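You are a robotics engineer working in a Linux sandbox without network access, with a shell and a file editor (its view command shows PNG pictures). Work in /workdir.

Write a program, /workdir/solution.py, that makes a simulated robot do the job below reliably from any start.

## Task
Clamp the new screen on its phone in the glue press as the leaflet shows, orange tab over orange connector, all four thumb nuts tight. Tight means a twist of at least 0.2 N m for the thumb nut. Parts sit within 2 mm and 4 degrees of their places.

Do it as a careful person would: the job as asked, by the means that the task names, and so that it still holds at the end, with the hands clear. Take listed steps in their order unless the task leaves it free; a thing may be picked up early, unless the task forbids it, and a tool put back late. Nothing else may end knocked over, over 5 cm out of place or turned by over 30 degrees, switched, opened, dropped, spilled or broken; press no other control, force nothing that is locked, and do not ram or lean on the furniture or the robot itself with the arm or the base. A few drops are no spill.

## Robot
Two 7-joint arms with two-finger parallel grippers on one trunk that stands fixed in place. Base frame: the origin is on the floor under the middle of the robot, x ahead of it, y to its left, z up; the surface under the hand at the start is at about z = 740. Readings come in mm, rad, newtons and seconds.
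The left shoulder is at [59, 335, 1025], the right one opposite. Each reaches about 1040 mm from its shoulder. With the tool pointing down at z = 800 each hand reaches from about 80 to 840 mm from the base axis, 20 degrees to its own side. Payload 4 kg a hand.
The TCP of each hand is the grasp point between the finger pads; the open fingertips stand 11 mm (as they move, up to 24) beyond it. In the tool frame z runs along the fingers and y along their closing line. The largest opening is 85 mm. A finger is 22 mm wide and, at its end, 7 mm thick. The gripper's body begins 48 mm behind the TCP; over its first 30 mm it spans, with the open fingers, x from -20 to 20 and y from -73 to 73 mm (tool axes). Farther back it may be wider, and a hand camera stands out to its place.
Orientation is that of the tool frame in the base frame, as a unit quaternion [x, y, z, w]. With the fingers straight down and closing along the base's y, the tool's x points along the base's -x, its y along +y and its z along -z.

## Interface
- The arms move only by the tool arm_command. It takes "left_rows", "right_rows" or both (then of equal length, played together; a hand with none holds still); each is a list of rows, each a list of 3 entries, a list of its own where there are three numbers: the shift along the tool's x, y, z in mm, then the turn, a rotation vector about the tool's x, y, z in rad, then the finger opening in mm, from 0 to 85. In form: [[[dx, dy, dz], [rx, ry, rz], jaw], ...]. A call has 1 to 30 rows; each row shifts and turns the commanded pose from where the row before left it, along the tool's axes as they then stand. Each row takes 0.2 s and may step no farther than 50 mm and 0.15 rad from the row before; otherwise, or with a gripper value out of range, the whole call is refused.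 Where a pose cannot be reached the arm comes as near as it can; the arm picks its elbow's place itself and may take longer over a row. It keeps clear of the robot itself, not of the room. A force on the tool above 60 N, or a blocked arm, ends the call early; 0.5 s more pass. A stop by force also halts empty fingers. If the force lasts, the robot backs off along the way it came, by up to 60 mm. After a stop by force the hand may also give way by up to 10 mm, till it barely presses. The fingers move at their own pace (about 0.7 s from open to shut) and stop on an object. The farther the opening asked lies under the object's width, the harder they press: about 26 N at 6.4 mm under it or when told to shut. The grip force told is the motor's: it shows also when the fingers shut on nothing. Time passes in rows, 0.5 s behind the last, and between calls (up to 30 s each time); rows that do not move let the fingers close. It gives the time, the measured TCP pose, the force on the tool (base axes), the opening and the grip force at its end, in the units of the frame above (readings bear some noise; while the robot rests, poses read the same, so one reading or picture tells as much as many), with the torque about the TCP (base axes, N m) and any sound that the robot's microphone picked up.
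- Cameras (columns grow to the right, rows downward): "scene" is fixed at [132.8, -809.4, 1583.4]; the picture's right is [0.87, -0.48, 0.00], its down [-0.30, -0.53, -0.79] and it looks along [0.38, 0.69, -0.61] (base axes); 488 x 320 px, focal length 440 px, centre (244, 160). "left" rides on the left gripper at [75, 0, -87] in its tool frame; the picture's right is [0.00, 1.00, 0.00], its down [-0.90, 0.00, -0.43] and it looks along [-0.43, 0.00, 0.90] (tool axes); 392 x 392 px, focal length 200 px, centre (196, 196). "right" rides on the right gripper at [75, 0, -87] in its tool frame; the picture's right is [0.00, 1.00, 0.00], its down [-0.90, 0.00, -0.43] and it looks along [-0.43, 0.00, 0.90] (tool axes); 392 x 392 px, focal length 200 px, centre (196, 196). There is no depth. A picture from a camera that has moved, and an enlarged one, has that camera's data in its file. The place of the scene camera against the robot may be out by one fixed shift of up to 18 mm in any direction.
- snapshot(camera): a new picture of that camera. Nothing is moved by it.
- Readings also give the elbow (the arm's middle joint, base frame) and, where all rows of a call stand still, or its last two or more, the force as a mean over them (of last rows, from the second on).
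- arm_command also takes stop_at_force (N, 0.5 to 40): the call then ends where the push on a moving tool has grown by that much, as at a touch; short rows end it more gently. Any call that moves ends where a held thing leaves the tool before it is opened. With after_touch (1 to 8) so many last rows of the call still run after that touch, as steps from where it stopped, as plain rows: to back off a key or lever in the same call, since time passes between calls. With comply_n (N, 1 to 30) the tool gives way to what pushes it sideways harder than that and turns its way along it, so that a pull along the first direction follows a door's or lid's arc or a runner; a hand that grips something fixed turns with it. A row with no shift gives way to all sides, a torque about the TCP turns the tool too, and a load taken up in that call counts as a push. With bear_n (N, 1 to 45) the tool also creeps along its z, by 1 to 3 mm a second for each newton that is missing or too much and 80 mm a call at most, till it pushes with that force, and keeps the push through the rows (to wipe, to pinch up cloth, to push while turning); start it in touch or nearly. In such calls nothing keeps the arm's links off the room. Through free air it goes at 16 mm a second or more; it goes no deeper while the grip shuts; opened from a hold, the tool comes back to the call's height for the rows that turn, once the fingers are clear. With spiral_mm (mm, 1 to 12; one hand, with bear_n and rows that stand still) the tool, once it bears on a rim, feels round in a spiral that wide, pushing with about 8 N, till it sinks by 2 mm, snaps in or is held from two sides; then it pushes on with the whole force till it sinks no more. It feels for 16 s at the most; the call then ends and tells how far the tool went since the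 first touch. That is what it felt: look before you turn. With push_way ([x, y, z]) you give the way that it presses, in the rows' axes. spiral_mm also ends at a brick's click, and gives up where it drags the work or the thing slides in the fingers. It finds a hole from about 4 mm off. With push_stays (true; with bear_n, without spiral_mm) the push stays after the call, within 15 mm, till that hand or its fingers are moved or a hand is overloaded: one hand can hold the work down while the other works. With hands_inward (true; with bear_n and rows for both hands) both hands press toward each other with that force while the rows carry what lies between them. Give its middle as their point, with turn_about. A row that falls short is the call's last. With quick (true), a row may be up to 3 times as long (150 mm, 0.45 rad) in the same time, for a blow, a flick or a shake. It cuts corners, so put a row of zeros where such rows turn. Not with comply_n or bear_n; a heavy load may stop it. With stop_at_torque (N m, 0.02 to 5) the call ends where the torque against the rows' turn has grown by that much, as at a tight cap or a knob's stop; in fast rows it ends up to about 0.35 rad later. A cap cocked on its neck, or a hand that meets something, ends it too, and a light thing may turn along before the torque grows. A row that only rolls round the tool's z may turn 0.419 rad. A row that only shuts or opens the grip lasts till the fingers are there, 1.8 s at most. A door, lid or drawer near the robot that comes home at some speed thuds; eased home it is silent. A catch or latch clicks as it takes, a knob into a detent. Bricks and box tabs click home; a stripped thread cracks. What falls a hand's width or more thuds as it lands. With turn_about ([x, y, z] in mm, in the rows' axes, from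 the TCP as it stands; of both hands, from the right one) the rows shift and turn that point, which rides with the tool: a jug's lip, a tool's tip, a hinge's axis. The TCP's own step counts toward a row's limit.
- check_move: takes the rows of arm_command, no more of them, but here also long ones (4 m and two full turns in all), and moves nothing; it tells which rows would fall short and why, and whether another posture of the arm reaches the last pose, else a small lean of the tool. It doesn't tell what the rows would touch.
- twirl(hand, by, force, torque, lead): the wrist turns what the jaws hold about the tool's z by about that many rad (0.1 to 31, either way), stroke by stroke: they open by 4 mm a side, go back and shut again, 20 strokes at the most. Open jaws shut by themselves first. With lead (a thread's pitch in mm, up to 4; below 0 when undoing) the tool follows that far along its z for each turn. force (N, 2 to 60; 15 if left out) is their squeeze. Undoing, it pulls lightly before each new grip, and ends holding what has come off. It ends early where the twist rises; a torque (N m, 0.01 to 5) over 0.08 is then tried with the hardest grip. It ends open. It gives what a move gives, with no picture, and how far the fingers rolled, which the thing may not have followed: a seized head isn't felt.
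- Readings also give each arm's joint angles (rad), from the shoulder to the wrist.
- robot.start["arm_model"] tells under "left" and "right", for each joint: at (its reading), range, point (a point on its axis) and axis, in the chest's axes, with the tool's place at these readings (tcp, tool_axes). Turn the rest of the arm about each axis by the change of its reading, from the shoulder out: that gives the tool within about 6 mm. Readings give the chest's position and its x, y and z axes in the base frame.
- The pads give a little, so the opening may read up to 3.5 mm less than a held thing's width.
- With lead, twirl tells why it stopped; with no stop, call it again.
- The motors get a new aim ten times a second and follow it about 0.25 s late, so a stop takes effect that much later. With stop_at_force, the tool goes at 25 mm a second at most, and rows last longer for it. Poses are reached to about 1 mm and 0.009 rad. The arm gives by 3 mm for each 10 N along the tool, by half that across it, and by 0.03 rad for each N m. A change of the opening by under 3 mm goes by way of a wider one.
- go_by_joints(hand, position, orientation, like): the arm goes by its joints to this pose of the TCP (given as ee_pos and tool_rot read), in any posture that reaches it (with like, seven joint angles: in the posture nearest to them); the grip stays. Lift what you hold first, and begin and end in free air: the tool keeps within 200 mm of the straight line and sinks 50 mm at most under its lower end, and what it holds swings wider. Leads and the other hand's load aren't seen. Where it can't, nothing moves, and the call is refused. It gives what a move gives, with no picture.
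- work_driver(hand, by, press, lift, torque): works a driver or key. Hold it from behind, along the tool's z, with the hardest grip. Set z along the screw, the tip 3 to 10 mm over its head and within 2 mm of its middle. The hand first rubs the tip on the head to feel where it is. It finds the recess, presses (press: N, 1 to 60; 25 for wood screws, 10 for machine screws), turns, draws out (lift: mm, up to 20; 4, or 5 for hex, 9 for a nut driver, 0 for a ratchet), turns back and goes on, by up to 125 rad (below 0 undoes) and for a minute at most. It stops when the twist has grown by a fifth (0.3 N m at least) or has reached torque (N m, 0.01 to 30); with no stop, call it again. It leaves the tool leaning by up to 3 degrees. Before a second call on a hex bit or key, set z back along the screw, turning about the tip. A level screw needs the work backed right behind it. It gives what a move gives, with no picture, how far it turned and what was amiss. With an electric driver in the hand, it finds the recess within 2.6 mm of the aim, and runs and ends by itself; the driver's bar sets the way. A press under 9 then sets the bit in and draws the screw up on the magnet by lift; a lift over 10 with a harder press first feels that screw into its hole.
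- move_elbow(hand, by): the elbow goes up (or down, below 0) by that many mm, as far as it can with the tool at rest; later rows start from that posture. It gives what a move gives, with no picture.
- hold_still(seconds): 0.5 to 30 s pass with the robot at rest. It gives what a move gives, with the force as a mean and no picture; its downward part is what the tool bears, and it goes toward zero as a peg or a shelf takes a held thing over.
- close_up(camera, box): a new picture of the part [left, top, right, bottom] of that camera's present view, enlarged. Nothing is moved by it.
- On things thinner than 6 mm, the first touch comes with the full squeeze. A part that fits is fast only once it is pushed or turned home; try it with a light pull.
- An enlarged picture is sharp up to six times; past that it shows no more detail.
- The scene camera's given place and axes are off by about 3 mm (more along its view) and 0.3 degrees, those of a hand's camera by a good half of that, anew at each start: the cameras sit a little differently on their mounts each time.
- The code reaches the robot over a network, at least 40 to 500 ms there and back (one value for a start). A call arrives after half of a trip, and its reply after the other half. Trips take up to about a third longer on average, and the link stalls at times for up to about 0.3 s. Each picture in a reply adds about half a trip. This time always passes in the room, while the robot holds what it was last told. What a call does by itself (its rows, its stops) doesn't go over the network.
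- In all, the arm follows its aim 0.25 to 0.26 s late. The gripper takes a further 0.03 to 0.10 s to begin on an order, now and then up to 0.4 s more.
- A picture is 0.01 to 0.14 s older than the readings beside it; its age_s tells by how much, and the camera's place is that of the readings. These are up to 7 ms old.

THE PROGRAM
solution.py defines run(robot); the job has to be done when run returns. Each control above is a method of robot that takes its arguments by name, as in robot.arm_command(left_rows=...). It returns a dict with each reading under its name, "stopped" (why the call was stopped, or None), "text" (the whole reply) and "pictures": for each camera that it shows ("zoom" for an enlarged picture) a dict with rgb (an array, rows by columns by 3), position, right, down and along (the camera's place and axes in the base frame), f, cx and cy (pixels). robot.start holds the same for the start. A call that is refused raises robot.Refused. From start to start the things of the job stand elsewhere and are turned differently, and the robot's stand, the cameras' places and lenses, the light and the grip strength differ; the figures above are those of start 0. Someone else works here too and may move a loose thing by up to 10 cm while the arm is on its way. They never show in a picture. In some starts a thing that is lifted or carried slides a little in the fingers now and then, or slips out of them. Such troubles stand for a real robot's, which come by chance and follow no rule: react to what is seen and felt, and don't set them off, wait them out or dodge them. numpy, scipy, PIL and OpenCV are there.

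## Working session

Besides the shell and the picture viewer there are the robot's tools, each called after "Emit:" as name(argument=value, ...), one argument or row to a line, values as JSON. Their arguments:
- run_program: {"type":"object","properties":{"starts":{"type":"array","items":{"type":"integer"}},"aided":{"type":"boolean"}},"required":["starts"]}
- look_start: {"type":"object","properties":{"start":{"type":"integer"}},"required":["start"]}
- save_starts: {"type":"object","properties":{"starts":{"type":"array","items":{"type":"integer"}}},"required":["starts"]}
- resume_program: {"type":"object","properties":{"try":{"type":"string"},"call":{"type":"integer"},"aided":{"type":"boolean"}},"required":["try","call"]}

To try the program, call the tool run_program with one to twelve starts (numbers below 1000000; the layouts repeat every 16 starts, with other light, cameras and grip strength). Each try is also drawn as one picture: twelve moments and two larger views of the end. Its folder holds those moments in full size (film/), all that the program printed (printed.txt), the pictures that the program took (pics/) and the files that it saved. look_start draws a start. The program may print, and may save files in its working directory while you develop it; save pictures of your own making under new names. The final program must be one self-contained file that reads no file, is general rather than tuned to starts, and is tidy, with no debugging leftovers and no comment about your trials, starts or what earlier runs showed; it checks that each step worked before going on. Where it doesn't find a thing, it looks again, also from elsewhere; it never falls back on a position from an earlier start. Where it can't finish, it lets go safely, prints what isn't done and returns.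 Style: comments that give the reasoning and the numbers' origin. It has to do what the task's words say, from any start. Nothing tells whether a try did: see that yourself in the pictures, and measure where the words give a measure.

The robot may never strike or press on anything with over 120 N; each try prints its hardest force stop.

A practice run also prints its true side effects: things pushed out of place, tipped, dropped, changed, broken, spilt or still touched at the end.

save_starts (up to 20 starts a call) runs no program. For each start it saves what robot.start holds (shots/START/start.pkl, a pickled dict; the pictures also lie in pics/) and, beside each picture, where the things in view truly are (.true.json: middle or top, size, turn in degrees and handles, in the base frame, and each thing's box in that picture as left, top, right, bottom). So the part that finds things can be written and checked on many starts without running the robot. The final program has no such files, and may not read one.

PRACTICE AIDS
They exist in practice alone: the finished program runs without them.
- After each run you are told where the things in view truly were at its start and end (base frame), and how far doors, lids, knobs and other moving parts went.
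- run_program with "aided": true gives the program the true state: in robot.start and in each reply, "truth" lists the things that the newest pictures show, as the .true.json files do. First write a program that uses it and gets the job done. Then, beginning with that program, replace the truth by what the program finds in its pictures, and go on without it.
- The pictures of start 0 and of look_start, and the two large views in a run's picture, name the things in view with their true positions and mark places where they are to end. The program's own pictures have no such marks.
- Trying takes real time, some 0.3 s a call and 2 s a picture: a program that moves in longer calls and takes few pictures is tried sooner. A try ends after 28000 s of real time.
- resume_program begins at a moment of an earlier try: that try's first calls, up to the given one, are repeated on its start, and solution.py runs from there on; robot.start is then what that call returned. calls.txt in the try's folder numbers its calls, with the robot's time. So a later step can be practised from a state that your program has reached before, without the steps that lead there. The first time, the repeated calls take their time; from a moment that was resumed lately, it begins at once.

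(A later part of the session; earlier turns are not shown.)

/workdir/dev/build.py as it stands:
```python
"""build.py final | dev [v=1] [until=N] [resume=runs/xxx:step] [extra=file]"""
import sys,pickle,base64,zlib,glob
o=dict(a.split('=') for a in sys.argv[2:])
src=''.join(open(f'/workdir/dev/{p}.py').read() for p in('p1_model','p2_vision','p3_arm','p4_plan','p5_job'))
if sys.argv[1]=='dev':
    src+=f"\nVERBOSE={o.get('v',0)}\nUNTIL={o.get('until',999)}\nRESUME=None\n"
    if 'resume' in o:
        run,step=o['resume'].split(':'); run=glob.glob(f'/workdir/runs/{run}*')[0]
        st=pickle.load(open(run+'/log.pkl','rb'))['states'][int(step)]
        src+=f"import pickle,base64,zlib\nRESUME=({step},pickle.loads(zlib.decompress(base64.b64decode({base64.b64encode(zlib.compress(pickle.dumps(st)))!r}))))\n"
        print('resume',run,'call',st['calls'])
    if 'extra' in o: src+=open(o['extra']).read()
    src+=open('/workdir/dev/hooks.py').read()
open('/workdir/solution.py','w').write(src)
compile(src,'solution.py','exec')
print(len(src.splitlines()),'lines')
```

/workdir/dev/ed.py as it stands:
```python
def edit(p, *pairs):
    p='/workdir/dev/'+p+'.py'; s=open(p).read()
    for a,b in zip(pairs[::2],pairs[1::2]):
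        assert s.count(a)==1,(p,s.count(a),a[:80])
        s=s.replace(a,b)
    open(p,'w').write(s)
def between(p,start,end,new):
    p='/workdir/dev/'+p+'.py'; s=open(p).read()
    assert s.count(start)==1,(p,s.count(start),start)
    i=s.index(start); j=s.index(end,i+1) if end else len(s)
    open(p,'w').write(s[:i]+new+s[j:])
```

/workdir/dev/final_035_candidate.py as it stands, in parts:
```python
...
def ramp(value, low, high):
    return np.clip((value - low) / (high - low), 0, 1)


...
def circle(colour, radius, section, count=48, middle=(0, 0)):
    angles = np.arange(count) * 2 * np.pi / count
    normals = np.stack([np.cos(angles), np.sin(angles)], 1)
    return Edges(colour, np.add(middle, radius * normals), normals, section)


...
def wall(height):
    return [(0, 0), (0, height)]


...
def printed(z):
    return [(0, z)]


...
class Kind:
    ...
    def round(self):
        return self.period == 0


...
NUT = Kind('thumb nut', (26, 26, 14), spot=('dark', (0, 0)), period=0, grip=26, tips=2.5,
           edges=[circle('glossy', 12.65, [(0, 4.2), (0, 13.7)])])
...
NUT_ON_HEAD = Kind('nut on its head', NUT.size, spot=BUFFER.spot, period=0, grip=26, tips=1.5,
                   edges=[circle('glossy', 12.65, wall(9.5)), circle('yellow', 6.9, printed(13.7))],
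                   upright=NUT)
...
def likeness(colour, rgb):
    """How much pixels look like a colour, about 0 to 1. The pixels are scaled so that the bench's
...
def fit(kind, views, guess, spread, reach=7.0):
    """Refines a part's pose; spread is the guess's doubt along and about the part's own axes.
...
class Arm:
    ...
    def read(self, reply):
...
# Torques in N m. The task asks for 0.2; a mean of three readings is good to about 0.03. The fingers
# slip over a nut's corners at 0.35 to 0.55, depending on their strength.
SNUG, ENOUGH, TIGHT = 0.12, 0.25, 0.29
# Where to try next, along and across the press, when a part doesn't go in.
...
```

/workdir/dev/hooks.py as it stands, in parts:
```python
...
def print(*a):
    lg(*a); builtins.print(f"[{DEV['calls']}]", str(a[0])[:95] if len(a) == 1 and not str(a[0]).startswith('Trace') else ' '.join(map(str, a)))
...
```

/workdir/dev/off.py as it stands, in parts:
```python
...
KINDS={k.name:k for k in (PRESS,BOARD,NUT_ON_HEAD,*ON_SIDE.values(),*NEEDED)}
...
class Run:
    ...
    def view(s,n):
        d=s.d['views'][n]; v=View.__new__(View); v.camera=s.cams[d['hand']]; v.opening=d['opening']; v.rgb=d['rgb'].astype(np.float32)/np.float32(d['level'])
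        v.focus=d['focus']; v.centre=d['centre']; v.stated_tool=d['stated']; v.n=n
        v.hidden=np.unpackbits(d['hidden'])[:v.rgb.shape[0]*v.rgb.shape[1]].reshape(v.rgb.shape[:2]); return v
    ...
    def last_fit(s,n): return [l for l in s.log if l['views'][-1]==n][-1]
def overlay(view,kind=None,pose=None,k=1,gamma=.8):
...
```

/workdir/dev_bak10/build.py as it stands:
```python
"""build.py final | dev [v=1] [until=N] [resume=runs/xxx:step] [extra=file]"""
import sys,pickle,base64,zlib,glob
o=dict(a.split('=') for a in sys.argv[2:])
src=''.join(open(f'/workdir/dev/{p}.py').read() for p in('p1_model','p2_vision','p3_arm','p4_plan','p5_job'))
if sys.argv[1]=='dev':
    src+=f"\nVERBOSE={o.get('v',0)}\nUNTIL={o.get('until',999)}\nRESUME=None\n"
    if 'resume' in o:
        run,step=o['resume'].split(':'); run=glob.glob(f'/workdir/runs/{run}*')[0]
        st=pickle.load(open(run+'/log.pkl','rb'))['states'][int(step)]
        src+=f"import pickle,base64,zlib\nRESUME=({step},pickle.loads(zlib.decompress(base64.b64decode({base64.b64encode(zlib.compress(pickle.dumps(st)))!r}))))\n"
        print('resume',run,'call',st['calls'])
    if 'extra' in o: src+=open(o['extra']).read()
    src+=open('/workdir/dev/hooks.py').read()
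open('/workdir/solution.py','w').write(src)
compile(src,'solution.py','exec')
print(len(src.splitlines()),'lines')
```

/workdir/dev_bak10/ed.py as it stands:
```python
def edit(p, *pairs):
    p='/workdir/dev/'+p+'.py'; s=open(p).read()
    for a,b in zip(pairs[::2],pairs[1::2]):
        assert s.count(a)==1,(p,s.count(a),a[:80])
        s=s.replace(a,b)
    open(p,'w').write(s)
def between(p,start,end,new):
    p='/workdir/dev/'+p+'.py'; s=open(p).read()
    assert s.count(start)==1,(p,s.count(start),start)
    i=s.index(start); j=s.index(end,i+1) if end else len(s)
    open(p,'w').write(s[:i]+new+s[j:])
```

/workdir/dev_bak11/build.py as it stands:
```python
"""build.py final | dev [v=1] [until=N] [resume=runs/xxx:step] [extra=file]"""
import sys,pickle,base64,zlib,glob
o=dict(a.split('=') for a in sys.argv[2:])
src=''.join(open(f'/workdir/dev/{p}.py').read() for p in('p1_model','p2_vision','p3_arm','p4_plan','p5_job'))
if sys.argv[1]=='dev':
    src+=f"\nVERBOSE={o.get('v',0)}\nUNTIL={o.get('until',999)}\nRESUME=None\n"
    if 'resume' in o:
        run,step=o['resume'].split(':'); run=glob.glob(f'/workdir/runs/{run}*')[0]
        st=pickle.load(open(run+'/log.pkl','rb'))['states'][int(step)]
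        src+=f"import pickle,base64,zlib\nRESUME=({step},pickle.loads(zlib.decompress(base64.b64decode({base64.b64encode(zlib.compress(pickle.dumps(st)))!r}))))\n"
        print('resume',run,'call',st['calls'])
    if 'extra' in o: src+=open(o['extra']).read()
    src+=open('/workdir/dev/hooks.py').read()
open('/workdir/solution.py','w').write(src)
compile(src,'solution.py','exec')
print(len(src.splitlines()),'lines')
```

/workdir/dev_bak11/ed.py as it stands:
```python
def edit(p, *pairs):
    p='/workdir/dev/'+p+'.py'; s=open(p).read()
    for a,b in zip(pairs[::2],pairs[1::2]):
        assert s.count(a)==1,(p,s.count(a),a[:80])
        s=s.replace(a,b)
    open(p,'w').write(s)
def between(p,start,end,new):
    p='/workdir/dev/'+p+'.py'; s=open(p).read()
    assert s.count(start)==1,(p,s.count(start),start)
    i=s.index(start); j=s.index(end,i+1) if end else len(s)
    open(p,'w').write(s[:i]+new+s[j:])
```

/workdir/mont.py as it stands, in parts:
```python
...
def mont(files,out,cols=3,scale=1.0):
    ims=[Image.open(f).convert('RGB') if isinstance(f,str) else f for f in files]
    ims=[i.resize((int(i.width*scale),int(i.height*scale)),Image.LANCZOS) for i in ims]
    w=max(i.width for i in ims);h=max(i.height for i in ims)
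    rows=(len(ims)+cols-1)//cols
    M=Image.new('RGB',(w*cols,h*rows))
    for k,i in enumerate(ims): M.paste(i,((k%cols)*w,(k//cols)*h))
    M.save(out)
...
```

```bash
cd /workdir; cat dev/p1_model.py
```

```text
"""Clamp a new screen on its phone in the glue press.

The leaflet's order is: mould, phone, screen, pressure pad, press plate, four rubber buffers,
four thumb nuts. The hand cameras first survey the bench and are calibrated on the press. Each
part is then looked at closely, gripped, measured in the fingers, lowered by feel and looked at
again in its place. Last, the nuts are tightened crosswise against the wrist's torque reading.

Lengths are in mm, angles in rad, forces in N. A pose is a 4 x 4 matrix in the base frame.
"""
from contextlib import suppress
from dataclasses import dataclass
from functools import lru_cache
from itertools import product

import cv2
import numpy as np
from scipy.ndimage import gaussian_filter1d, map_coordinates
from scipy.optimize import linprog
from scipy.spatial.transform import Rotation


class Trouble(Exception):
    """A step has gone wrong; the bench has to be looked over before it is tried again."""


# ------------------------------------------------------------------------------------------------
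# Poses
# ------------------------------------------------------------------------------------------------

UP = np.array([0.0, 0.0, 1.0])


def rotation(vector):
    return cv2.Rodrigues(np.array(vector, float))[0]


def pose_of(position=(0, 0, 0), axes=np.eye(3)):
    pose = np.eye(4)
    pose[:3, :3], pose[:3, 3] = axes, position
    return pose


def level_pose(x=0.0, y=0.0, z=0.0, yaw=0.0):
    return pose_of((x, y, z), rotation(yaw * UP))


def shifted(pose, shift):
    """The pose moved along the base axes."""
    return pose_of(pose[:3, 3] + shift, pose[:3, :3])


def nudged(pose, change):
    """The pose after a shift and a turn (six numbers) along its own axes."""
    return pose @ pose_of(change[:3], rotation(change[3:]))


def raised(pose, height):
    return shifted(pose, height * UP)


def change_between(pose, other):
    """The shift and turn that nudge the one pose into the other."""
    step = inverse(pose) @ other
    return np.r_[step[:3, 3], Rotation.from_matrix(step[:3, :3]).as_rotvec()]


def inverse(pose):
    return np.linalg.inv(pose)


def carry(pose, points):
    """Points given in the pose's own frame, in the frame that the pose is given in."""
    return np.asarray(points, float) @ pose[:3, :3].T + pose[:3, 3]


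def yaw_of(pose):
    return np.arctan2(pose[1, 0], pose[0, 0])


def tilt_of(pose):
    return np.arccos(np.clip(pose[2, 2], -1, 1))


def wrapped(angle, period=2 * np.pi):
    return (angle + period / 2) % period - period / 2


def apart(pose, other):
    """Distance as seen from above."""
    return np.linalg.norm(pose[:2, 3] - other[:2, 3])


def ramp(value, low, high):
    return np.clip((value - low) / (high - low), 0, 1)


# ------------------------------------------------------------------------------------------------
# The parts. Outlines were measured in calibrated close-ups, heights by touch. A part's frame has
# its origin in the middle of its underside, x along its length (towards the orange end) and z up.
# ------------------------------------------------------------------------------------------------

@dataclass
class Edges:
    """Points on edges that have one colour on their inner side."""
    colour: str
    points: np.ndarray   # x, y
    normals: np.ndarray  # pointing outward
    section: list        # corners of the wall under these points: (mm outward, z)


def side(colour, start, end, section, pitch=5.0):
    """A straight edge; the inside lies to the left on the way from start to end."""
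    start, end = np.array(start, float), np.array(end, float)
    length = np.linalg.norm(end - start)
    points = np.linspace(start, end, max(3, int(length / pitch) + 1))
    dx, dy = (end - start) / length
    return Edges(colour, points, np.tile([dy, -dx], (len(points), 1)), section)


def joined(pieces):
    return Edges(pieces[0].colour, np.vstack([p.points for p in pieces]),
                 np.vstack([p.normals for p in pieces]), pieces[0].section)


def rectangle(colour, x0, x1, y, section, corner=2.0, pitch=5.0):
    return joined([side(colour, (x0 + corner, -y), (x1 - corner, -y), section, pitch),
                   side(colour, (x1, corner - y), (x1, y - corner), section, pitch),
                   side(colour, (x1 - corner, y), (x0 + corner, y), section, pitch),
                   side(colour, (x0, y - corner), (x0, corner - y), section, pitch)])


def circle(colour, radius, section, count=48, middle=(0, 0)):
    angles = np.arange(count) * 2 * np.pi / count
    normals = np.stack([np.cos(angles), np.sin(angles)], 1)
    return Edges(colour, np.add(middle, radius * normals), normals, section)


def mirrored(edges):
    """The edges and their mirror images in the other three quadrants."""
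    return joined([Edges(edges.colour, edges.points * sign, edges.normals * sign, edges.section)
                   for sign in ((1, 1), (-1, 1), (1, -1), (-1, -1))])


def wall(height):
    return [(0, 0), (0, height)]


def rounded(height, radius, foot=0.0):
    """A wall whose upper edge is rounded."""
    arc = np.linspace(0, np.pi / 2, 5)
    return [(0, foot), *zip(radius * (np.cos(arc) - 1), height + radius * (np.sin(arc) - 1))]


def printed(z):
    return [(0, z)]


def wheel(colour, thickness, radius):
    """The edges of a disc that stands on its rim, with x along its axis."""
    x, axis = thickness / 2, radius - 0.2
    rim = [(radius * (np.cos(a) - 1), axis + radius * np.sin(a)) for a in np.linspace(-0.8, 0.8, 9)]
    edges = [side(colour, (x - 1, radius), (0.5, radius), rim, 1)]
    for first, last in np.multiply([(0.06, 0.33), (0.55, 0.67)], radius):
        rise = np.sqrt(axis ** 2 - ((first + last) / 2) ** 2)
        edges.append(side(colour, (x, first), (x, last), [(0, axis - rise), (0, axis + rise)], 1))
    return [mirrored(piece) for piece in edges]


@dataclass(eq=False)
class Kind:
    """What is known beforehand about one sort of part."""
    name: str
    size: tuple            # length, width, height
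    edges: list
    spot: tuple            # colour and x, y of a patch from which the search for it starts
    period: float = np.pi  # it is the same after this turn; 0 for a round part
    grip: float = 0.0      # width between the fingers
    tips: float = 0.0      # height of the fingertips over its underside when it is gripped
    posts: tuple = ()      # x, y, radius and top of round things that stand on it
    upright: object = None  # if this is the shape of a fallen part: the kind of that part

    @property
    def round(self):
        return self.period == 0


QUADRANTS = [(1, 1), (-1, -1), (1, -1), (-1, 1)]  # crosswise, the order for tightening

# The press's frame lies in the top of its base, with x along the phone.
BASE_HEIGHT = 12.0
STUDS = [(44.0 * a, 46.5 * b) for a, b in QUADRANTS]
RIVETS = [(77.0 * a, 55.0 * b) for a, b in QUADRANTS]
STUD_HEIGHT, SHOULDER_HEIGHT, GUIDE_HEIGHT = 49.1, 22.0, 4.0
BOARD_HEIGHT, PEDESTAL_HEIGHT = 5.7, 12.7  # the parts board, and its rests for phone and screen
MOULD_FLOOR, PHONE_FLOOR = 5.5, 7.3
KNOB_TOP = 32.0
PITCH = 1.0  # M6 thread

RIVET_EDGES = joined([circle('metal', 3.9, printed(0.4), 16, rivet) for rivet in RIVETS])
PRESS = Kind('press', (174, 130, 0), spot=('metal', RIVETS[0]),
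             edges=[RIVET_EDGES, rectangle('shaded', -87, 87, 65, printed(0), 8, 12)],
             posts=tuple((*stud, *post) for stud in STUDS
                         for post in ((3, STUD_HEIGHT), (6, SHOULDER_HEIGHT))))
BOARD = Kind('parts board', (160, 270, BOARD_HEIGHT), spot=('metal', (65, 120)),
             edges=[rectangle('metal', -80, 80, 135, wall(BOARD_HEIGHT), 8, 12)])
MOULD = Kind('mould', (126, 60, 9.5), spot=('green', (0, 0)), grip=60, tips=1.5, edges=[
    mirrored(side('green', (38, 29.9), (2, 29.9), wall(5))),
    mirrored(side('green', (57, 29.9), (45, 29.9), wall(8.5), 4)),
    mirrored(side('green', (62.9, 1), (62.9, 5), wall(5))),
    mirrored(side('green', (62.9, 13), (62.9, 25), wall(5) + [(-1.2, 8.5)], 4))])
PHONE = Kind('phone', (116, 52, 8.6), spot=('yellow', (47, 0)), period=2 * np.pi, grip=52, tips=1.8,
             edges=[rectangle('yellow', 39.65, 53.8, 9.0, printed(PHONE_FLOOR), pitch=2.5),
                    rectangle('shaded', -19.85, 33.9, 20.0, printed(PHONE_FLOOR)),
                    rectangle('green', -49.75, -24.0, 20.0, printed(PHONE_FLOOR), pitch=4)])
TAB_EDGES = rectangle('yellow', 43.7, 56.1, 9.05, printed(2.7), pitch=2)
SCREEN = Kind('screen', (112.6, 48.6, 2.6), spot=('yellow', (50, 0)), period=2 * np.pi, grip=48.6,
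              tips=-0.4, edges=[
                  TAB_EDGES,
                  mirrored(side('shaded', (51, 24.3), (2, 24.3), printed(2.6))),
                  mirrored(side('shaded', (56.1, 12), (56.1, 20), printed(2.6), 2.5)),
                  side('shaded', (-56.1, 9), (-56.1, -9), printed(2.6), 3)])
# In the phone, the gap round the screen is as dark as its glass; only the tab shows its place.
TAB = Kind('tab', SCREEN.size, [TAB_EDGES], SCREEN.spot, SCREEN.period)
PAD = Kind('pressure pad', (112, 48, 9), spot=('red', (0, 0)), grip=48, tips=2.0,
           edges=[rectangle('red', -56, 56, 24, rounded(9, 2), 5, 4)])
# The plate is gripped by its knob, whose head is 26 mm wide and stands 16 to 32 mm high.
PLATE = Kind('press plate', (132, 120, 8), spot=('dark', (0, 0)), grip=26, tips=12.0,
             posts=((0, 0, 13, KNOB_TOP),),
             edges=[rectangle('pale', -66, 66, 60, rounded(8, 1.6), 4),
                    circle('dark', 12.7, [(0, 16), (0, 30.2)], 24)])
BUFFER = Kind('rubber buffer', (18, 18, 10), spot=('yellow', (0, 0)), period=0, grip=18, tips=1.8,
              edges=[circle('yellow', 8.95, wall(9.8))])
# The nut's head has twelve sides, 26 mm across the corners, and stands on a neck 4 mm high.
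NUT = Kind('thumb nut', (26, 26, 14), spot=('dark', (0, 0)), period=0, grip=26, tips=2.5,
           edges=[circle('glossy', 12.65, [(0, 4.2), (0, 13.7)])])
# What has fallen may stay on its side, like a wheel; x is then along its axis, towards a nut's
# neck. A nut may also land on its head, and then shows its neck as a brass ring.
ON_SIDE = {
    BUFFER: Kind('buffer on its side', (10, 18, 18), wheel('yellow', 10, 9), BUFFER.spot,
                 upright=BUFFER),
    NUT: Kind('nut on its side', (18, 26, 26), wheel('glossy', 9.5, 12.65) + [
        side('brass', (8.95, -3), (8.95, 3), [(0, 5.9), (0, 19.2)], 0.6)],
              NUT.spot, period=2 * np.pi, upright=NUT)}
NUT_ON_HEAD = Kind('nut on its head', NUT.size, spot=BUFFER.spot, period=0, grip=26, tips=1.5,
                   edges=[circle('glossy', 12.65, wall(9.5)), circle('yellow', 6.9, printed(13.7))],
                   upright=NUT)

NEEDED = {MOULD: 1, PHONE: 1, SCREEN: 1, PAD: 1, PLATE: 1, BUFFER: 4, NUT: 4}  # in leaflet order
# The heights of their undersides over the press's base.
PHONE_LEVEL, SCREEN_LEVEL, PAD_LEVEL, PLATE_LEVEL, BUFFER_LEVEL, NUT_LEVEL = np.cumsum(
    [MOULD_FLOOR, PHONE_FLOOR] + [kind.size[2] for kind in (SCREEN, PAD, PLATE, BUFFER)])


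@dataclass(eq=False)
class Part:
    kind: Kind
    pose: np.ndarray

    @property
    def true_kind(self):
        return self.kind.upright or self.kind

    @property
    def top(self):
        posts = [self.pose[2, 3] + top for *_, top in self.kind.posts]
        return max([*self.corners()[:, 2], *posts])

    def corners(self, margin=0.0):
        """The corners of a box round the part."""
        length, width, height = self.kind.size
        return carry(self.pose, [(a * (length / 2 + margin), b * (width / 2 + margin), z)
                                 for a, b in QUADRANTS for z in (0, height)])

    def astray(self, pose):
        """How far, at most, a corner lies from where this pose has it, as seen from above."""
        offsets = self.corners() - Part(self.kind, pose).corners()
        return np.hypot(offsets[:, 0], offsets[:, 1]).max()

    def beside(self, points):
        """How far points lie outside the part's outline (below 0: inside), and how far over it."""
        local = carry(inverse(self.pose), points)
        length, width, height = self.kind.size
        if self.kind.round:
            return np.hypot(local[..., 0], local[..., 1]) - length / 2, local[..., 2] - height
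        out = abs(local[..., :2]) - (length / 2, width / 2)
        return (np.linalg.norm(np.maximum(out, 0), axis=-1) + np.minimum(out.max(-1), 0),
                local[..., 2] - height)

    def clearance(self, points):
        """How near the points come to the part, if within 8 mm. Heights count fourfold, being
        known that much better than places."""
        points = points[points[:, 2] < self.top + 2]
        if len(points) == 0:
            return 8.0
        aside, over = self.beside(points)
        gaps = [np.maximum(aside, 4 * over).min()]
        local = carry(inverse(self.pose), points)
        for x, y, radius, top in self.kind.posts:
            aside = np.hypot(local[:, 0] - x, local[:, 1] - y) - radius
            gaps.append(np.maximum(aside, 4 * (local[:, 2] - top)).min())
        return min(gaps)


# ------------------------------------------------------------------------------------------------
# The hand, in the tool's frame
# ------------------------------------------------------------------------------------------------

TOOL_DOWN = np.diag([-1.0, 1.0, -1.0])
CAMERA_PITCH = np.arctan2(0.43, 0.9028)
NOMINAL_MOUNT = pose_of((75, 0, -87.5), np.array([
    [0, 1, 0], [-np.cos(CAMERA_PITCH), 0, -np.sin(CAMERA_PITCH)],
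    [-np.sin(CAMERA_PITCH), 0, np.cos(CAMERA_PITCH)]]).T)
FINGER_HALF_WIDTH, FINGER_THICKNESS = 11.0, 7.3


def tip_reach(opening):
    """How far the fingertips stand beyond the TCP. They swing on a link 57.5 mm long, whose end
    stands 37 mm out when they are open: 10.8 mm then, 23.9 mm when they are shut."""
    return 10.8 + np.sqrt(57.5 ** 2 - (37 - (85 - opening) / 2) ** 2) - 44.0


def prism(x_range, outline):
    """The 2 x 2 x 2 corners of a body with a four-sided outline in y and z."""
    return np.array([[(x, y, z) for y, z in outline] for x in x_range], float).reshape(2, 2, 2, 3)


def block(x_range, y_range, z_range):
    return prism(x_range, list(product(y_range, z_range)))


def finger_bodies(opening):
    """The pad, its carrier and the links of both fingers."""
    tip, face = tip_reach(opening), opening / 2
    one = [block((-FINGER_HALF_WIDTH, FINGER_HALF_WIDTH), (face, face + FINGER_THICKNESS),
                 (tip - 38, tip)),
           prism((-13.5, 13.5), [(face + 3, tip - 48), (face + 6, tip - 19),
                                 (face + 28, tip - 48), (face + 12, tip - 19)]),
           prism((-20, 20), [(7, -78), (face + 2, tip - 39), (70, -78), (face + 31, tip - 46)])]
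    return one + [body * (1, -1, 1) for body in one]


PALM = block((-20, 20), (-45, 45), (-78, -48))
HOUSING = block((-40, 40), (-45, 45), (-140, -78))
CAMERA_BODY = block((50, 105), (-25, 25), (-118, -78))
LAST_LINK = block((-50, 50), (-50, 50), (-360, -140))
HAND_CORNERS = np.reshape(finger_bodies(85) + [HOUSING, CAMERA_BODY], (-1, 3))


def filled(body, pitch):
    """Points all through a body, no farther apart than the pitch."""
    for axis in range(3):
        first, last = np.moveaxis(body, axis, 0)
        count = int(np.ceil(np.linalg.norm(last - first, axis=-1).max() / pitch)) + 1
        body = np.linspace(first, last, count, axis=axis)
    return body.reshape(-1, 3)


@lru_cache(maxsize=None)
def hand_points(opening, shut):
    """Points of the hand as it shuts from one opening to another."""
    fingers = [filled(body, 6) for width in (opening, shut) for body in finger_bodies(width)]
    return np.vstack(fingers + [filled(body, 20) for body in (PALM, HOUSING, CAMERA_BODY)])
```

```bash
cd /workdir; cat > dev/t42.py <<'EOF'
exec(open('/workdir/dev/off.py').read().split("if __name__")[0])
ims=[]
for name,ns in (('035_start152',(468,470,483)),('035_start143',(330,332,349)),('035_start156',(428,430,446))):
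    r=Run(name)
    for n in ns:
        l=r.last_fit(n); ims.append(overlay(r.view(n),KINDS[l['kind']],l['pose'],1))
mont(ims,'/workdir/pics/m1.png',3,1)
EOF
python3 dev/t42.py; cat dev/p2_vision.py | sed -n 1,215p
```

```text
# ------------------------------------------------------------------------------------------------
# Pictures
# ------------------------------------------------------------------------------------------------

def likeness(colour, rgb):
    """How much pixels look like a colour, about 0 to 1. The pixels are scaled so that the bench's
    blue channel is 1. Shares of the channel sum are used, as they hardly depend on the light:
    blue less red is about 0.33 on the bench and the press, 0.2 on the clear plate and 0 on grey."""
    red, green, blue = np.moveaxis(rgb / (rgb.sum(-1, keepdims=True) + 0.05), -1, 0)
    if colour == 'green':
        return ramp(green - np.maximum(red, blue), 0.04, 0.14)
    if colour == 'red':
        return ramp(red - np.maximum(green, blue), 0.18, 0.30)
    if colour == 'yellow':
        return ramp(np.minimum(red, green) - blue, 0.08, 0.20)
    if colour == 'pale':  # only the step from one side of an edge to the other has a meaning
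        return (0.4 - (blue - red)) / 0.08
    if colour == 'shaded':  # likewise
        return -np.log(rgb.max(-1) + 0.02) / 0.3
    # A glossy black wall mirrors the bench, to about 0.25; shadows on the bench have over 0.4.
    bluish = ramp(blue - red, *((0.20, 0.38) if colour == 'glossy' else (0.10, 0.24)))
    if colour == 'blue':
        return bluish
    if colour == 'brass':  # where it mirrors the bench it is a dull green
        return 1 - bluish
    if colour == 'metal':
        return (1 - bluish) * ramp(rgb.min(-1), 0.15, 0.3)
    grey = (1 - 0.9 * bluish) * ramp(np.ptp(rgb, axis=-1), 0.3, 0.15)
    return grey * ramp(rgb.max(-1), 0.7, 0.35)


def stated_tool(picture):
    """The tool's pose as a picture's data give it; its axes are finer than the readings'."""
    axes = np.stack([picture['right'], picture['down'], picture['along']], 1)
    stated = pose_of(picture['position'], Rotation.from_matrix(axes).as_matrix())
    return stated @ inverse(NOMINAL_MOUNT)


class Camera:
    """A hand camera's calibration."""

    def __init__(self, picture, tool):
        self.mount = NOMINAL_MOUNT
        self.shifts = []
        self.note(picture, tool)
        rgb = picture['rgb'].astype(float)
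        bench = rgb[(rgb[..., 2] > 1.6 * rgb[..., 0]) & (rgb[..., 2] > 60)]
        self.level = np.median(bench[:, 2]) if len(bench) else 200.0

    def note(self, picture, tool):
        """The place that a picture states and the TCP's reading differ by a fixed shift of about
        1 mm. Its median over all pictures so far is taken as the bias."""
        self.shifts.append(stated_tool(picture)[:3, 3] - tool[:3, 3])
        self.bias = np.median(self.shifts, axis=0)


class View:
    """A picture of a hand camera, with what is needed to measure in it."""

    def __init__(self, picture, camera, opening):
        self.camera, self.opening = camera, opening
        self.rgb = picture['rgb'].astype(np.float32) / np.float32(camera.level)
        self.focus = picture['f']
        self.centre = np.array([picture['cx'], picture['cy']]) - 0.5  # pixel middles are at +0.5
        self.stated_tool = stated_tool(picture)
        self.hidden = np.zeros(self.rgb.shape[:2], np.uint8)
        for body in finger_bodies(opening) + [PALM]:
            self.hide(carry(self.tool, body.reshape(-1, 3)))

    @property
    def tool(self):
        return shifted(self.stated_tool, -self.camera.bias)

    @property
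    def pose(self):
        return self.tool @ self.camera.mount

    def project(self, points):
        local = carry(inverse(self.pose), points)
        return local[..., :2] / np.maximum(local[..., 2:], 1) * self.focus + self.centre

    def hide(self, points):
        """Leaves out what lies behind the convex body with these corners."""
        hull = cv2.convexHull(np.clip(self.project(points), -2e4, 2e4).round().astype(np.int32))
        cv2.fillConvexPoly(self.hidden, hull, 1)
        cv2.polylines(self.hidden, [hull], True, 1, 1 + int(self.focus / 150))

    def shows(self, pixels):
        at = [pixels[..., 1], pixels[..., 0]]
        return map_coordinates(self.hidden, at, order=0, mode='constant', cval=1) == 0

    def colours(self, pixels):
        at = [pixels[..., 1], pixels[..., 0]]
        return np.stack([map_coordinates(self.rgb[..., c], at, order=1, mode='nearest')
                         for c in range(3)], -1)


# ------------------------------------------------------------------------------------------------
# Coarse search: the bench as seen from straight above
# ------------------------------------------------------------------------------------------------

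MAP_CORNER = np.array([230.0, -480.0])  # with MAP_SIZE: all that the hands reach on the bench
MAP_SIZE = (760, 1120)                  # one cell a millimetre


def look_up(grid, points):
    """The values of a map at base-frame points."""
    rows = np.clip(points[..., 0] - MAP_CORNER[0] + 0.5, 0, MAP_SIZE[0] - 1).astype(np.int32)
    columns = np.clip(points[..., 1] - MAP_CORNER[1] + 0.5, 0, MAP_SIZE[1] - 1).astype(np.int32)
    return grid[rows, columns]


def map_points(z):
    """The base-frame point of each map cell, on the plane at height z."""
    return np.dstack([np.moveaxis(np.indices(MAP_SIZE), 0, -1) + MAP_CORNER, np.full(MAP_SIZE, z)])


def top_view(views, z):
    """The views laid on the plane at height z; each cell comes from the view most straight over
    it. Cells that no view shows are black, like the floor."""
    rgb = np.zeros(MAP_SIZE + (3,), np.float32)
    best = np.full(MAP_SIZE, np.inf, np.float32)
    rows, columns = np.indices(MAP_SIZE, np.float32, sparse=True)
    on_plane = np.array([[0, 1, MAP_CORNER[0]], [1, 0, MAP_CORNER[1]], [0, 0, z], [0, 0, 1]])
    for view in views:
        lens = np.diag([view.focus, view.focus, 1.0])
        lens[:2, 2] = view.centre
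        warp = (lens @ inverse(view.pose)[:3] @ on_plane, MAP_SIZE[::-1])
        hidden = cv2.warpPerspective(view.hidden, *warp, borderValue=1,
                                     flags=cv2.WARP_INVERSE_MAP | cv2.INTER_NEAREST)
        colours = cv2.warpPerspective(view.rgb, *warp, borderMode=cv2.BORDER_REPLICATE,
                                      flags=cv2.WARP_INVERSE_MAP | cv2.INTER_LINEAR)
        x, y = view.pose[:2, 3] - MAP_CORNER
        offset = np.hypot(rows - x, columns - y)
        better = (hidden == 0) & (offset < best)
        rgb[better], best[better] = colours[better], offset[better]
    return cv2.GaussianBlur(rgb, (0, 0), 0.8)


def wall_in(views, z):
    """The y of the wall on the left: where the blue bench ends. Where the views end sooner, so does
    the answer, which errs on the safe side."""
    blue = likeness('blue', top_view(views, z)) > 0.5
    ends = [row.nonzero()[0].max() for row in blue if row.sum() > 100]
    return MAP_CORNER[1] + np.percentile(ends, 70) if ends else -np.inf


def small_patches(patches, largest):
    """Drops the patches of more than so many square millimetres."""
    _, labels, stats, _ = cv2.connectedComponentsWithStats((patches > 0.4).astype(np.uint8))
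    return patches * (stats[labels, cv2.CC_STAT_AREA] < largest)


def search(kind, views, z):
    """Places where a part of this kind may lie on a surface at height z, as (score, pose), the
    best first. The score is the share of its edges that show the right change of colour."""
    rgb = top_view(views, z + kind.size[2] * 0.6)
    colour, spot = kind.spot
    maps = {c: likeness(c, rgb) for c in {colour} | {edges.colour for edges in kind.edges}}
    patches = maps[colour]
    if kind is PRESS:  # a rivet has 50 square mm; the board and the leaflet are grey too
        patches = small_patches(patches, 200)
    elif colour == 'dark':  # the screen has 5500; the floor is dark too
        patches = small_patches(patches, 9000)
    if kind.round:  # a ring's middle is its hole
        patches = cv2.blur(patches, (11, 11))
    step = 2 if kind.round or kind is PRESS else 5 if kind is BOARD else 3
    starts = np.argwhere(patches[::step, ::step] > 0.4) * step + MAP_CORNER
    if len(starts) == 0:
        return []
    # From an edge to the pixels compared; less where the patches of colour are narrow.
    span = 3.0 if kind in (PRESS, PHONE, SCREEN) else 2.3 if kind is NUT_ON_HEAD else 4.5
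    least = 0.45 if kind.round else 0.3  # a glare may wash out half of a large part's edges
    found = []
    for yaw in np.arange(0, kind.period or 1e-3, np.radians(2 if kind is PRESS else 3)):
        turn = rotation(yaw * UP)[:2, :2]
        middles = (starts - turn @ spot).astype(np.float32)
        steps = []
        for edges in kind.edges:
            thin = slice(None, None, 1 + len(edges.points) // 50)
            points, normals = edges.points[thin] @ turn.T, edges.normals[thin] @ turn.T
            inner, outer = [look_up(maps[edges.colour], middles[:, None] + (points + d * normals))
                            for d in (-span, span)]
            steps.append(np.clip(inner - outer, 0, 1))
        scores = np.hstack(steps).mean(1)
        found += [(scores[i], *middles[i], yaw) for i in np.flatnonzero(scores > least)]
    found = np.array(sorted(found, reverse=True)).reshape(-1, 4)
    places = []
    while len(found) and len(places) < 16:
        score, x, y, yaw = found[0]
        near = np.linalg.norm(found[:, 1:3] - (x, y), axis=1) < 0.8 * kind.size[1]
        # The score has a flat top, so its middle is a better guess than its highest point.
        turns = wrapped(found[:, 3] - yaw, kind.period or 1)
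        top = near & (found[:, 0] > score - 0.04) & (abs(turns) < 0.2)
        places.append((score, level_pose(*found[top, 1:3].mean(0), z, yaw + turns[top].mean())))
        found = found[~near]
    return places


def search_aslant(kind, views, guess):
    """The pose of a part that lies near the guess at any slant. Poses drawn at random are scored
    as in search, and then drawn anew round the best of them, ever more closely."""
    maps = [(view, edges, likeness(edges.colour, cv2.GaussianBlur(view.rgb, (0, 0), 2)))
            for view in views for edges in kind.edges]
    random = np.random.default_rng(0)
    middle, spread = np.zeros(6), np.array([12, 12, 15, 0.35, 0.35, 0.15])
    for _ in range(10):
        changes = random.normal(middle, spread, (500, 6))
        axes = guess[:3, :3] @ Rotation.from_rotvec(changes[:, 3:]).as_matrix()
        scores = 0
        for view, edges, like in maps:
            sides = np.array([edges.points + d * edges.normals for d in (-3, 3)])[:, ::2]
            points = np.insert(sides, 2, np.mean(edges.section, 0)[1], -1)[:, None]
            pixels = view.project(points @ axes.swapaxes(1, 2) + carry(guess, changes[:, None, :3]))
            inner, outer = map_coordinates(like, [pixels[..., 1], pixels[..., 0]], order=0)
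```

View /workdir/pics/m1.png

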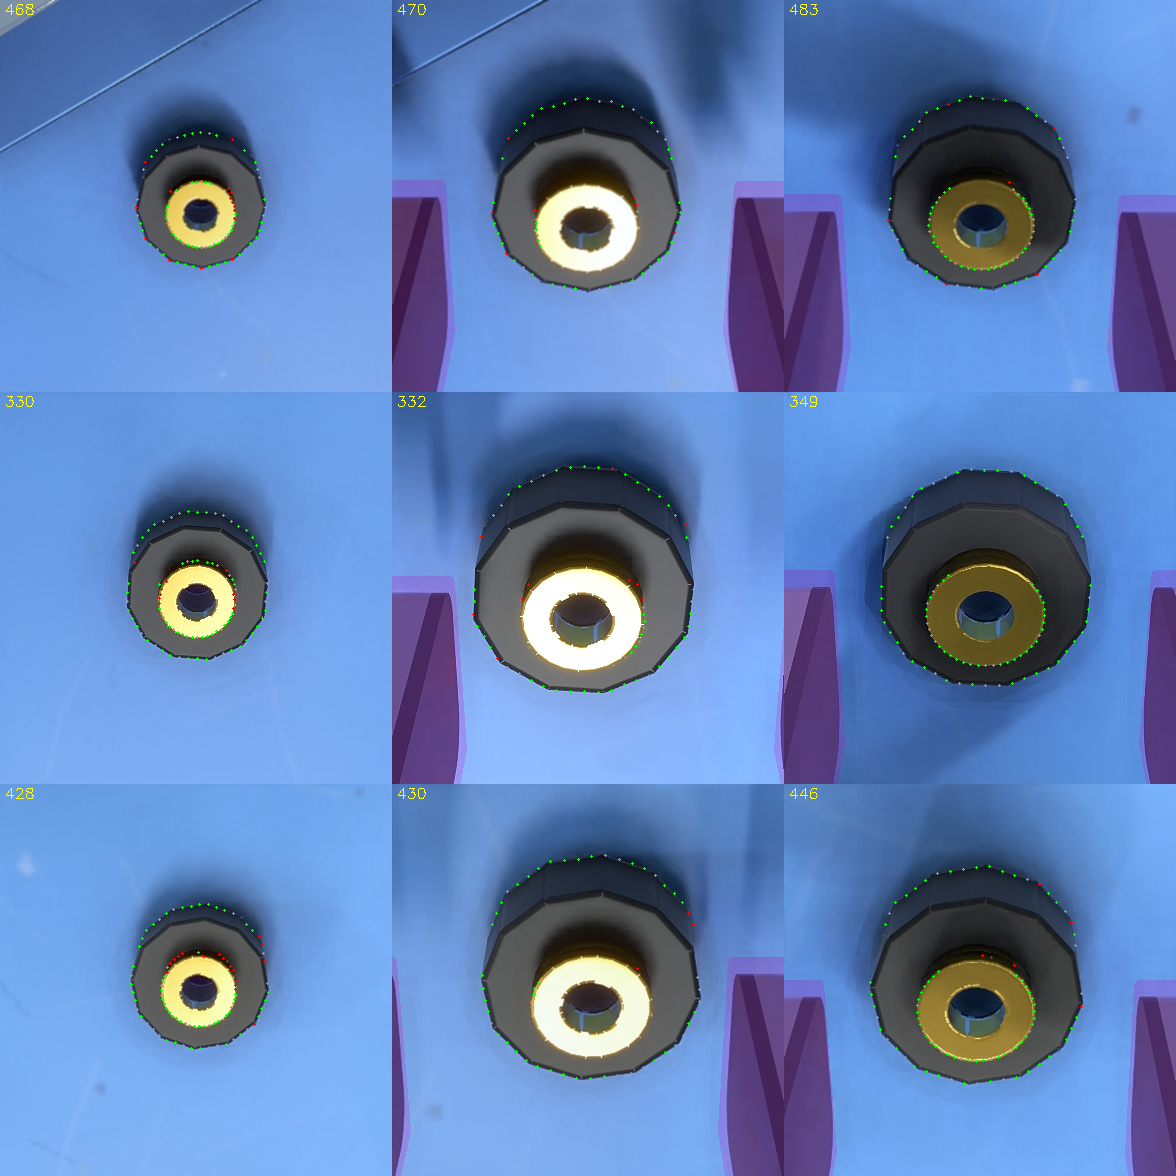

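```bash
cd /workdir; python3 - <<'EOF'
import sys; sys.path.insert(0,'/workdir/dev')
from ed import *
edit('p2_vision', """        return ramp(np.minimum(red, green) - blue, 0.08, 0.20)
""", """        return ramp(np.minimum(red, green) - blue, 0.08, 0.20)
    if colour == 'polished':  # level brass is yellow, or white where it mirrors a lamp
        return np.minimum(likeness('yellow', rgb) + ramp(rgb[..., 0], 0.7, 0.9), 1)
""")
edit('p1_model', """                   edges=[circle('glossy', 12.65, wall(9.5)), circle('yellow', 6.9, printed(13.7))],
                   upright=NUT)""", """                   upright=NUT, edges=[circle('glossy', 12.65, wall(9.5)),
                                       circle('polished', 6.9, printed(13.7))])""")
edit('p5_job', """# slip over a nut's corners at 0.35 to 0.55, depending on their strength.
SNUG, ENOUGH, TIGHT = 0.12, 0.25, 0.29""", """# slip over a nut's corners at 0.3 to 0.55, depending on their strength.
SNUG, ENOUGH, TIGHT = 0.12, 0.23, 0.29""")
EOF
cat > dev/t43.py <<'EOF'
exec(open('/workdir/dev/off.py').read().split("if __name__")[0])
for d in sorted(glob.glob('/workdir/runs/03[45]_*')):
    name=d.split('/')[-1]
    try: r=Run(name)
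    except Exception as e: print(name,e); continue
    out=[]
    for l in r.log:
        if l['kind']=='nut on its head':
            p,s=fit(NUT_ON_HEAD,[r.view(n) for n in l['views']],l['guess'],l['spread'],l['reach'])
            out.append((round(l['share'],2),round(s,2)))
    print(name,' '.join(f'{a:.2f}>{b:.2f}'.replace('0.','.') for a,b in sorted(set(out)) if max(a,b)>.47))
EOF
python3 dev/t43.py
```

```text
034_start146 .48>.48 .49>.49 .50>.50 .84>.84 .85>.84 .86>.86 .89>.89 .90>.90 .91>.90 .91>.91 .92>.92 .93>.93 .94>.94 .95>.95 .97>.97
034_start148 .49>.49 .50>.50 .73>.73 .82>.82 .83>.83 .84>.84 .85>.85 .85>.88 .86>.86 .86>.87 .88>.88 .92>.91 .92>.93
034_start149 .48>.48 .50>.50 .70>.70 .83>.83 .90>.90 .91>.92 .92>.92 .94>.94
034_start150 .49>.49 .50>.50 .58>.62 .62>.82 .66>.84 .70>.85 .71>.71 .77>.91 .83>.83 .84>.84 .86>.86 .87>.86 .89>.89 .89>.94 .89>.95 .90>.90 .91>.89 .91>.90 .91>.91 .93>.93
034_start153 .48>.48 .49>.49 .65>.63 .72>.72 .82>.82 .87>.86 .89>.89 .90>.89 .92>.92 .93>.93 .94>.94 .95>.94 .97>.97 1.00>1.00
034_start157 .48>.48 .49>.49 .49>.50 .50>.50 .81>.81 .82>.82 .84>.85 .85>.84 .86>.85 .86>.86 .87>.87 .88>.88 .88>.89 .89>.89 .89>.90 .90>.90 .91>.91 .92>.88 .94>.94
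035_start142 .48>.48 .49>.49 .50>.50
035_start143 .48>.48 .49>.49 .59>.68 .59>.79 .66>.71 .74>.74 .85>.83 .87>.87 .89>.89 .90>.90 .92>.91 .93>.93
035_start147 .48>.48 .49>.49 .50>.50 .73>.73
035_start152 .48>.50 .49>.49 .49>.50 .50>.50 .53>.53 .56>.81 .69>.83 .70>.80 .79>.77 .81>.79 .83>.82 .84>.84 .85>.84 .92>.91
035_start154 .48>.48 .49>.49 .50>.50
035_start156 .48>.48 .49>.49 .50>.50 .58>.84 .67>.78 .68>.80 .84>.84 .84>.86 .85>.85 .90>.91 .91>.90
```

```bash
cd /workdir; sed -n 215,330p dev/p2_vision.py; python3 dev/build.py final; cp solution.py dev/final_036.py; rm -rf dev_bak11; cp -r dev dev_bak11; awk 'length>100' solution.py | wc -l; python3 -m pyflakes solution.py 2>&1 | head; grep -nEi "open\(|pickle|truth|debug|TODO|trial|start [0-9]|run [0-9]" solution.py; grep -n "print(" solution.py
```

```text
            points = np.insert(sides, 2, np.mean(edges.section, 0)[1], -1)[:, None]
            pixels = view.project(points @ axes.swapaxes(1, 2) + carry(guess, changes[:, None, :3]))
            inner, outer = map_coordinates(like, [pixels[..., 1], pixels[..., 0]], order=0)
            scores += (np.clip(inner - outer, 0, 1) * view.shows(pixels).all(0)).sum(1)
        best = changes[np.argsort(scores)[-20:]]
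        middle, spread = best.mean(0), (spread + 2 * best.std(0)) / 3
    return nudged(guess, middle)


# ------------------------------------------------------------------------------------------------
# Fine measurement: fitting a part's edges to close-ups
# ------------------------------------------------------------------------------------------------

@dataclass
class Sighting:
    """Edge points of a part and the pixels at which one view shows them."""
    view: View
    points: np.ndarray   # in the part's frame
    pixels: np.ndarray
    normals: np.ndarray  # across the edge, in the picture
    scale: np.ndarray    # mm a pixel
    expected: int        # how many points ought to show

    def misses(self, pose):
        """How far, in mm, the edges of a part at this pose lie from those seen."""
        offsets = self.view.project(carry(pose, self.points)) - self.pixels
        return (offsets * self.normals).sum(1) * self.scale


def sight(edges, view, pose, reach):
    """Looks for the edges within reach (mm) of where a part at this pose would have them."""
    eye = carry(inverse(pose), view.pose[:3, 3])
    # Of a wall's corners, the one that the camera sees farthest out makes the outline.
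    out, height = np.array(edges.section, float).T
    eye_out = ((eye[:2] - edges.points) * edges.normals).sum(1)
    corner = np.argmax((out - eye_out[:, None]) / (eye[2] - height), axis=1)
    points = np.c_[edges.points + out[corner, None] * edges.normals, height[corner]]
    outward = np.c_[edges.normals, np.zeros(len(points))]
    pixels = view.project(carry(pose, points))
    along = view.project(carry(pose, points + 0.1 * np.cross(UP, outward))) - pixels
    along /= np.linalg.norm(along, axis=1, keepdims=True) + 1e-9
    across = np.stack([along[:, 1], -along[:, 0]], 1)
    away = view.project(carry(pose, points + 0.1 * outward)) - pixels
    across *= np.sign((away * across).sum(1))[:, None]
    scale = np.linalg.norm(points - eye, axis=1) / view.focus

    # Colour profiles across the edge in half pixels, each the mean of five lines.
    span = max(reach / np.median(scale), 2.0)
    steps = np.arange(-int(2 * span) - 6, int(2 * span) + 7) / 2
    lines = pixels[:, None] + steps[:, None] * across[:, None]
    profile = np.mean([view.colours(lines + d * along[:, None]) for d in (-2, -1, 0, 1, 2)], axis=0)
    clear = view.shows(lines)
    slope = np.linalg.norm(gaussian_filter1d(profile, 1.6, axis=1, order=1), axis=2)
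    like = likeness(edges.colour, profile)
    drop = np.clip(np.roll(like, 5, 1) - np.roll(like, -5, 1), 0, 1)
    before, after = np.roll(slope, 1, 1), np.roll(slope, -1, 1)
    usable = ((slope >= before) & (slope > after) & (drop > 0.2) & (slope > 0.006)
              & (abs(steps) <= span) & np.roll(clear, 5, 1) & np.roll(clear, -5, 1))
    merit = usable * np.sqrt(slope) * drop * np.exp(-0.5 * (steps / span) ** 2)
    best = (np.arange(len(points)), merit.argmax(1))
    seen = merit[best] > 0
    bend = np.maximum(2 * slope[best] - before[best] - after[best], 1e-9)
    peak = steps[best[1]] + 0.25 * (after[best] - before[best]) / bend  # top of the parabola
    due = clear[:, len(steps) // 2 - 5] & clear[:, len(steps) // 2 + 5]
    return Sighting(view, points[seen], (pixels + peak[:, None] * across)[seen], across[seen],
                    scale[seen], int((seen | due).sum()))


def robust_solve(misses, spread, tolerance, start):
    """The small changes that make misses(changes) least. spread is how large each is expected to
    be; misses well over the tolerance hardly count. Neighbouring edge points share their errors,
    so each counts as if it were good to twice the tolerance."""
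    x, unit = start / spread, np.eye(len(spread))
    for widen in (4, 2, 1, 1, 1):  # Gauss-Newton steps, with ever less patience for outliers
        now = misses(x * spread)
        slopes = np.stack([(misses((x + 1e-3 * step) * spread) - now) / 1e-3 for step in unit])
        weighted = slopes / (1 + (now / (widen * tolerance)) ** 2) / (2 * tolerance) ** 2
        x = x - np.linalg.solve(weighted @ slopes.T + unit, weighted @ now + x)
    return x * spread


def fit(kind, views, guess, spread, reach=7.0):
    """Refines a part's pose; spread is the guess's doubt along and about the part's own axes.
    Returns the pose and the share of the visible edges that lie within 0.5 mm or a pixel of it."""
    pose, share = guess, 0.0
    spread = np.array(spread, float)
    if kind.round:
        spread[5] = 1e-6
    for reach in (reach, 0.6 * reach, min(reach, 2.5), 1.2, 0.9):
        sightings = [sight(edges, view, pose, reach) for view in views for edges in kind.edges]
        if sum(len(s.points) for s in sightings) < 12:
            return guess, 0.0

        def misses(change):
            return np.concatenate([s.misses(nudged(guess, change)) for s in sightings])

        change = robust_solve(misses, spread, max(0.12, reach / 8), change_between(guess, pose))
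        pose = nudged(guess, change)
        close = abs(misses(change)) < np.concatenate([np.maximum(s.scale, 0.5) for s in sightings])
        share = close.sum() / sum(s.expected for s in sightings)
    return pose, share


def best_of(fits):
    return max(fits, key=lambda result: result[1])


2202 lines
0
python3.13: No module named pyflakes
2181:                print(f'{name}: {trouble}')
2198:        print(f'The hands may not be clear: {trouble}')
2200:        print('Not done: ' + '; '.join(dict.fromkeys(name for name, _ in steps)))
2202:        print('The screen is clamped on its phone, with all four thumb nuts tight.')
```

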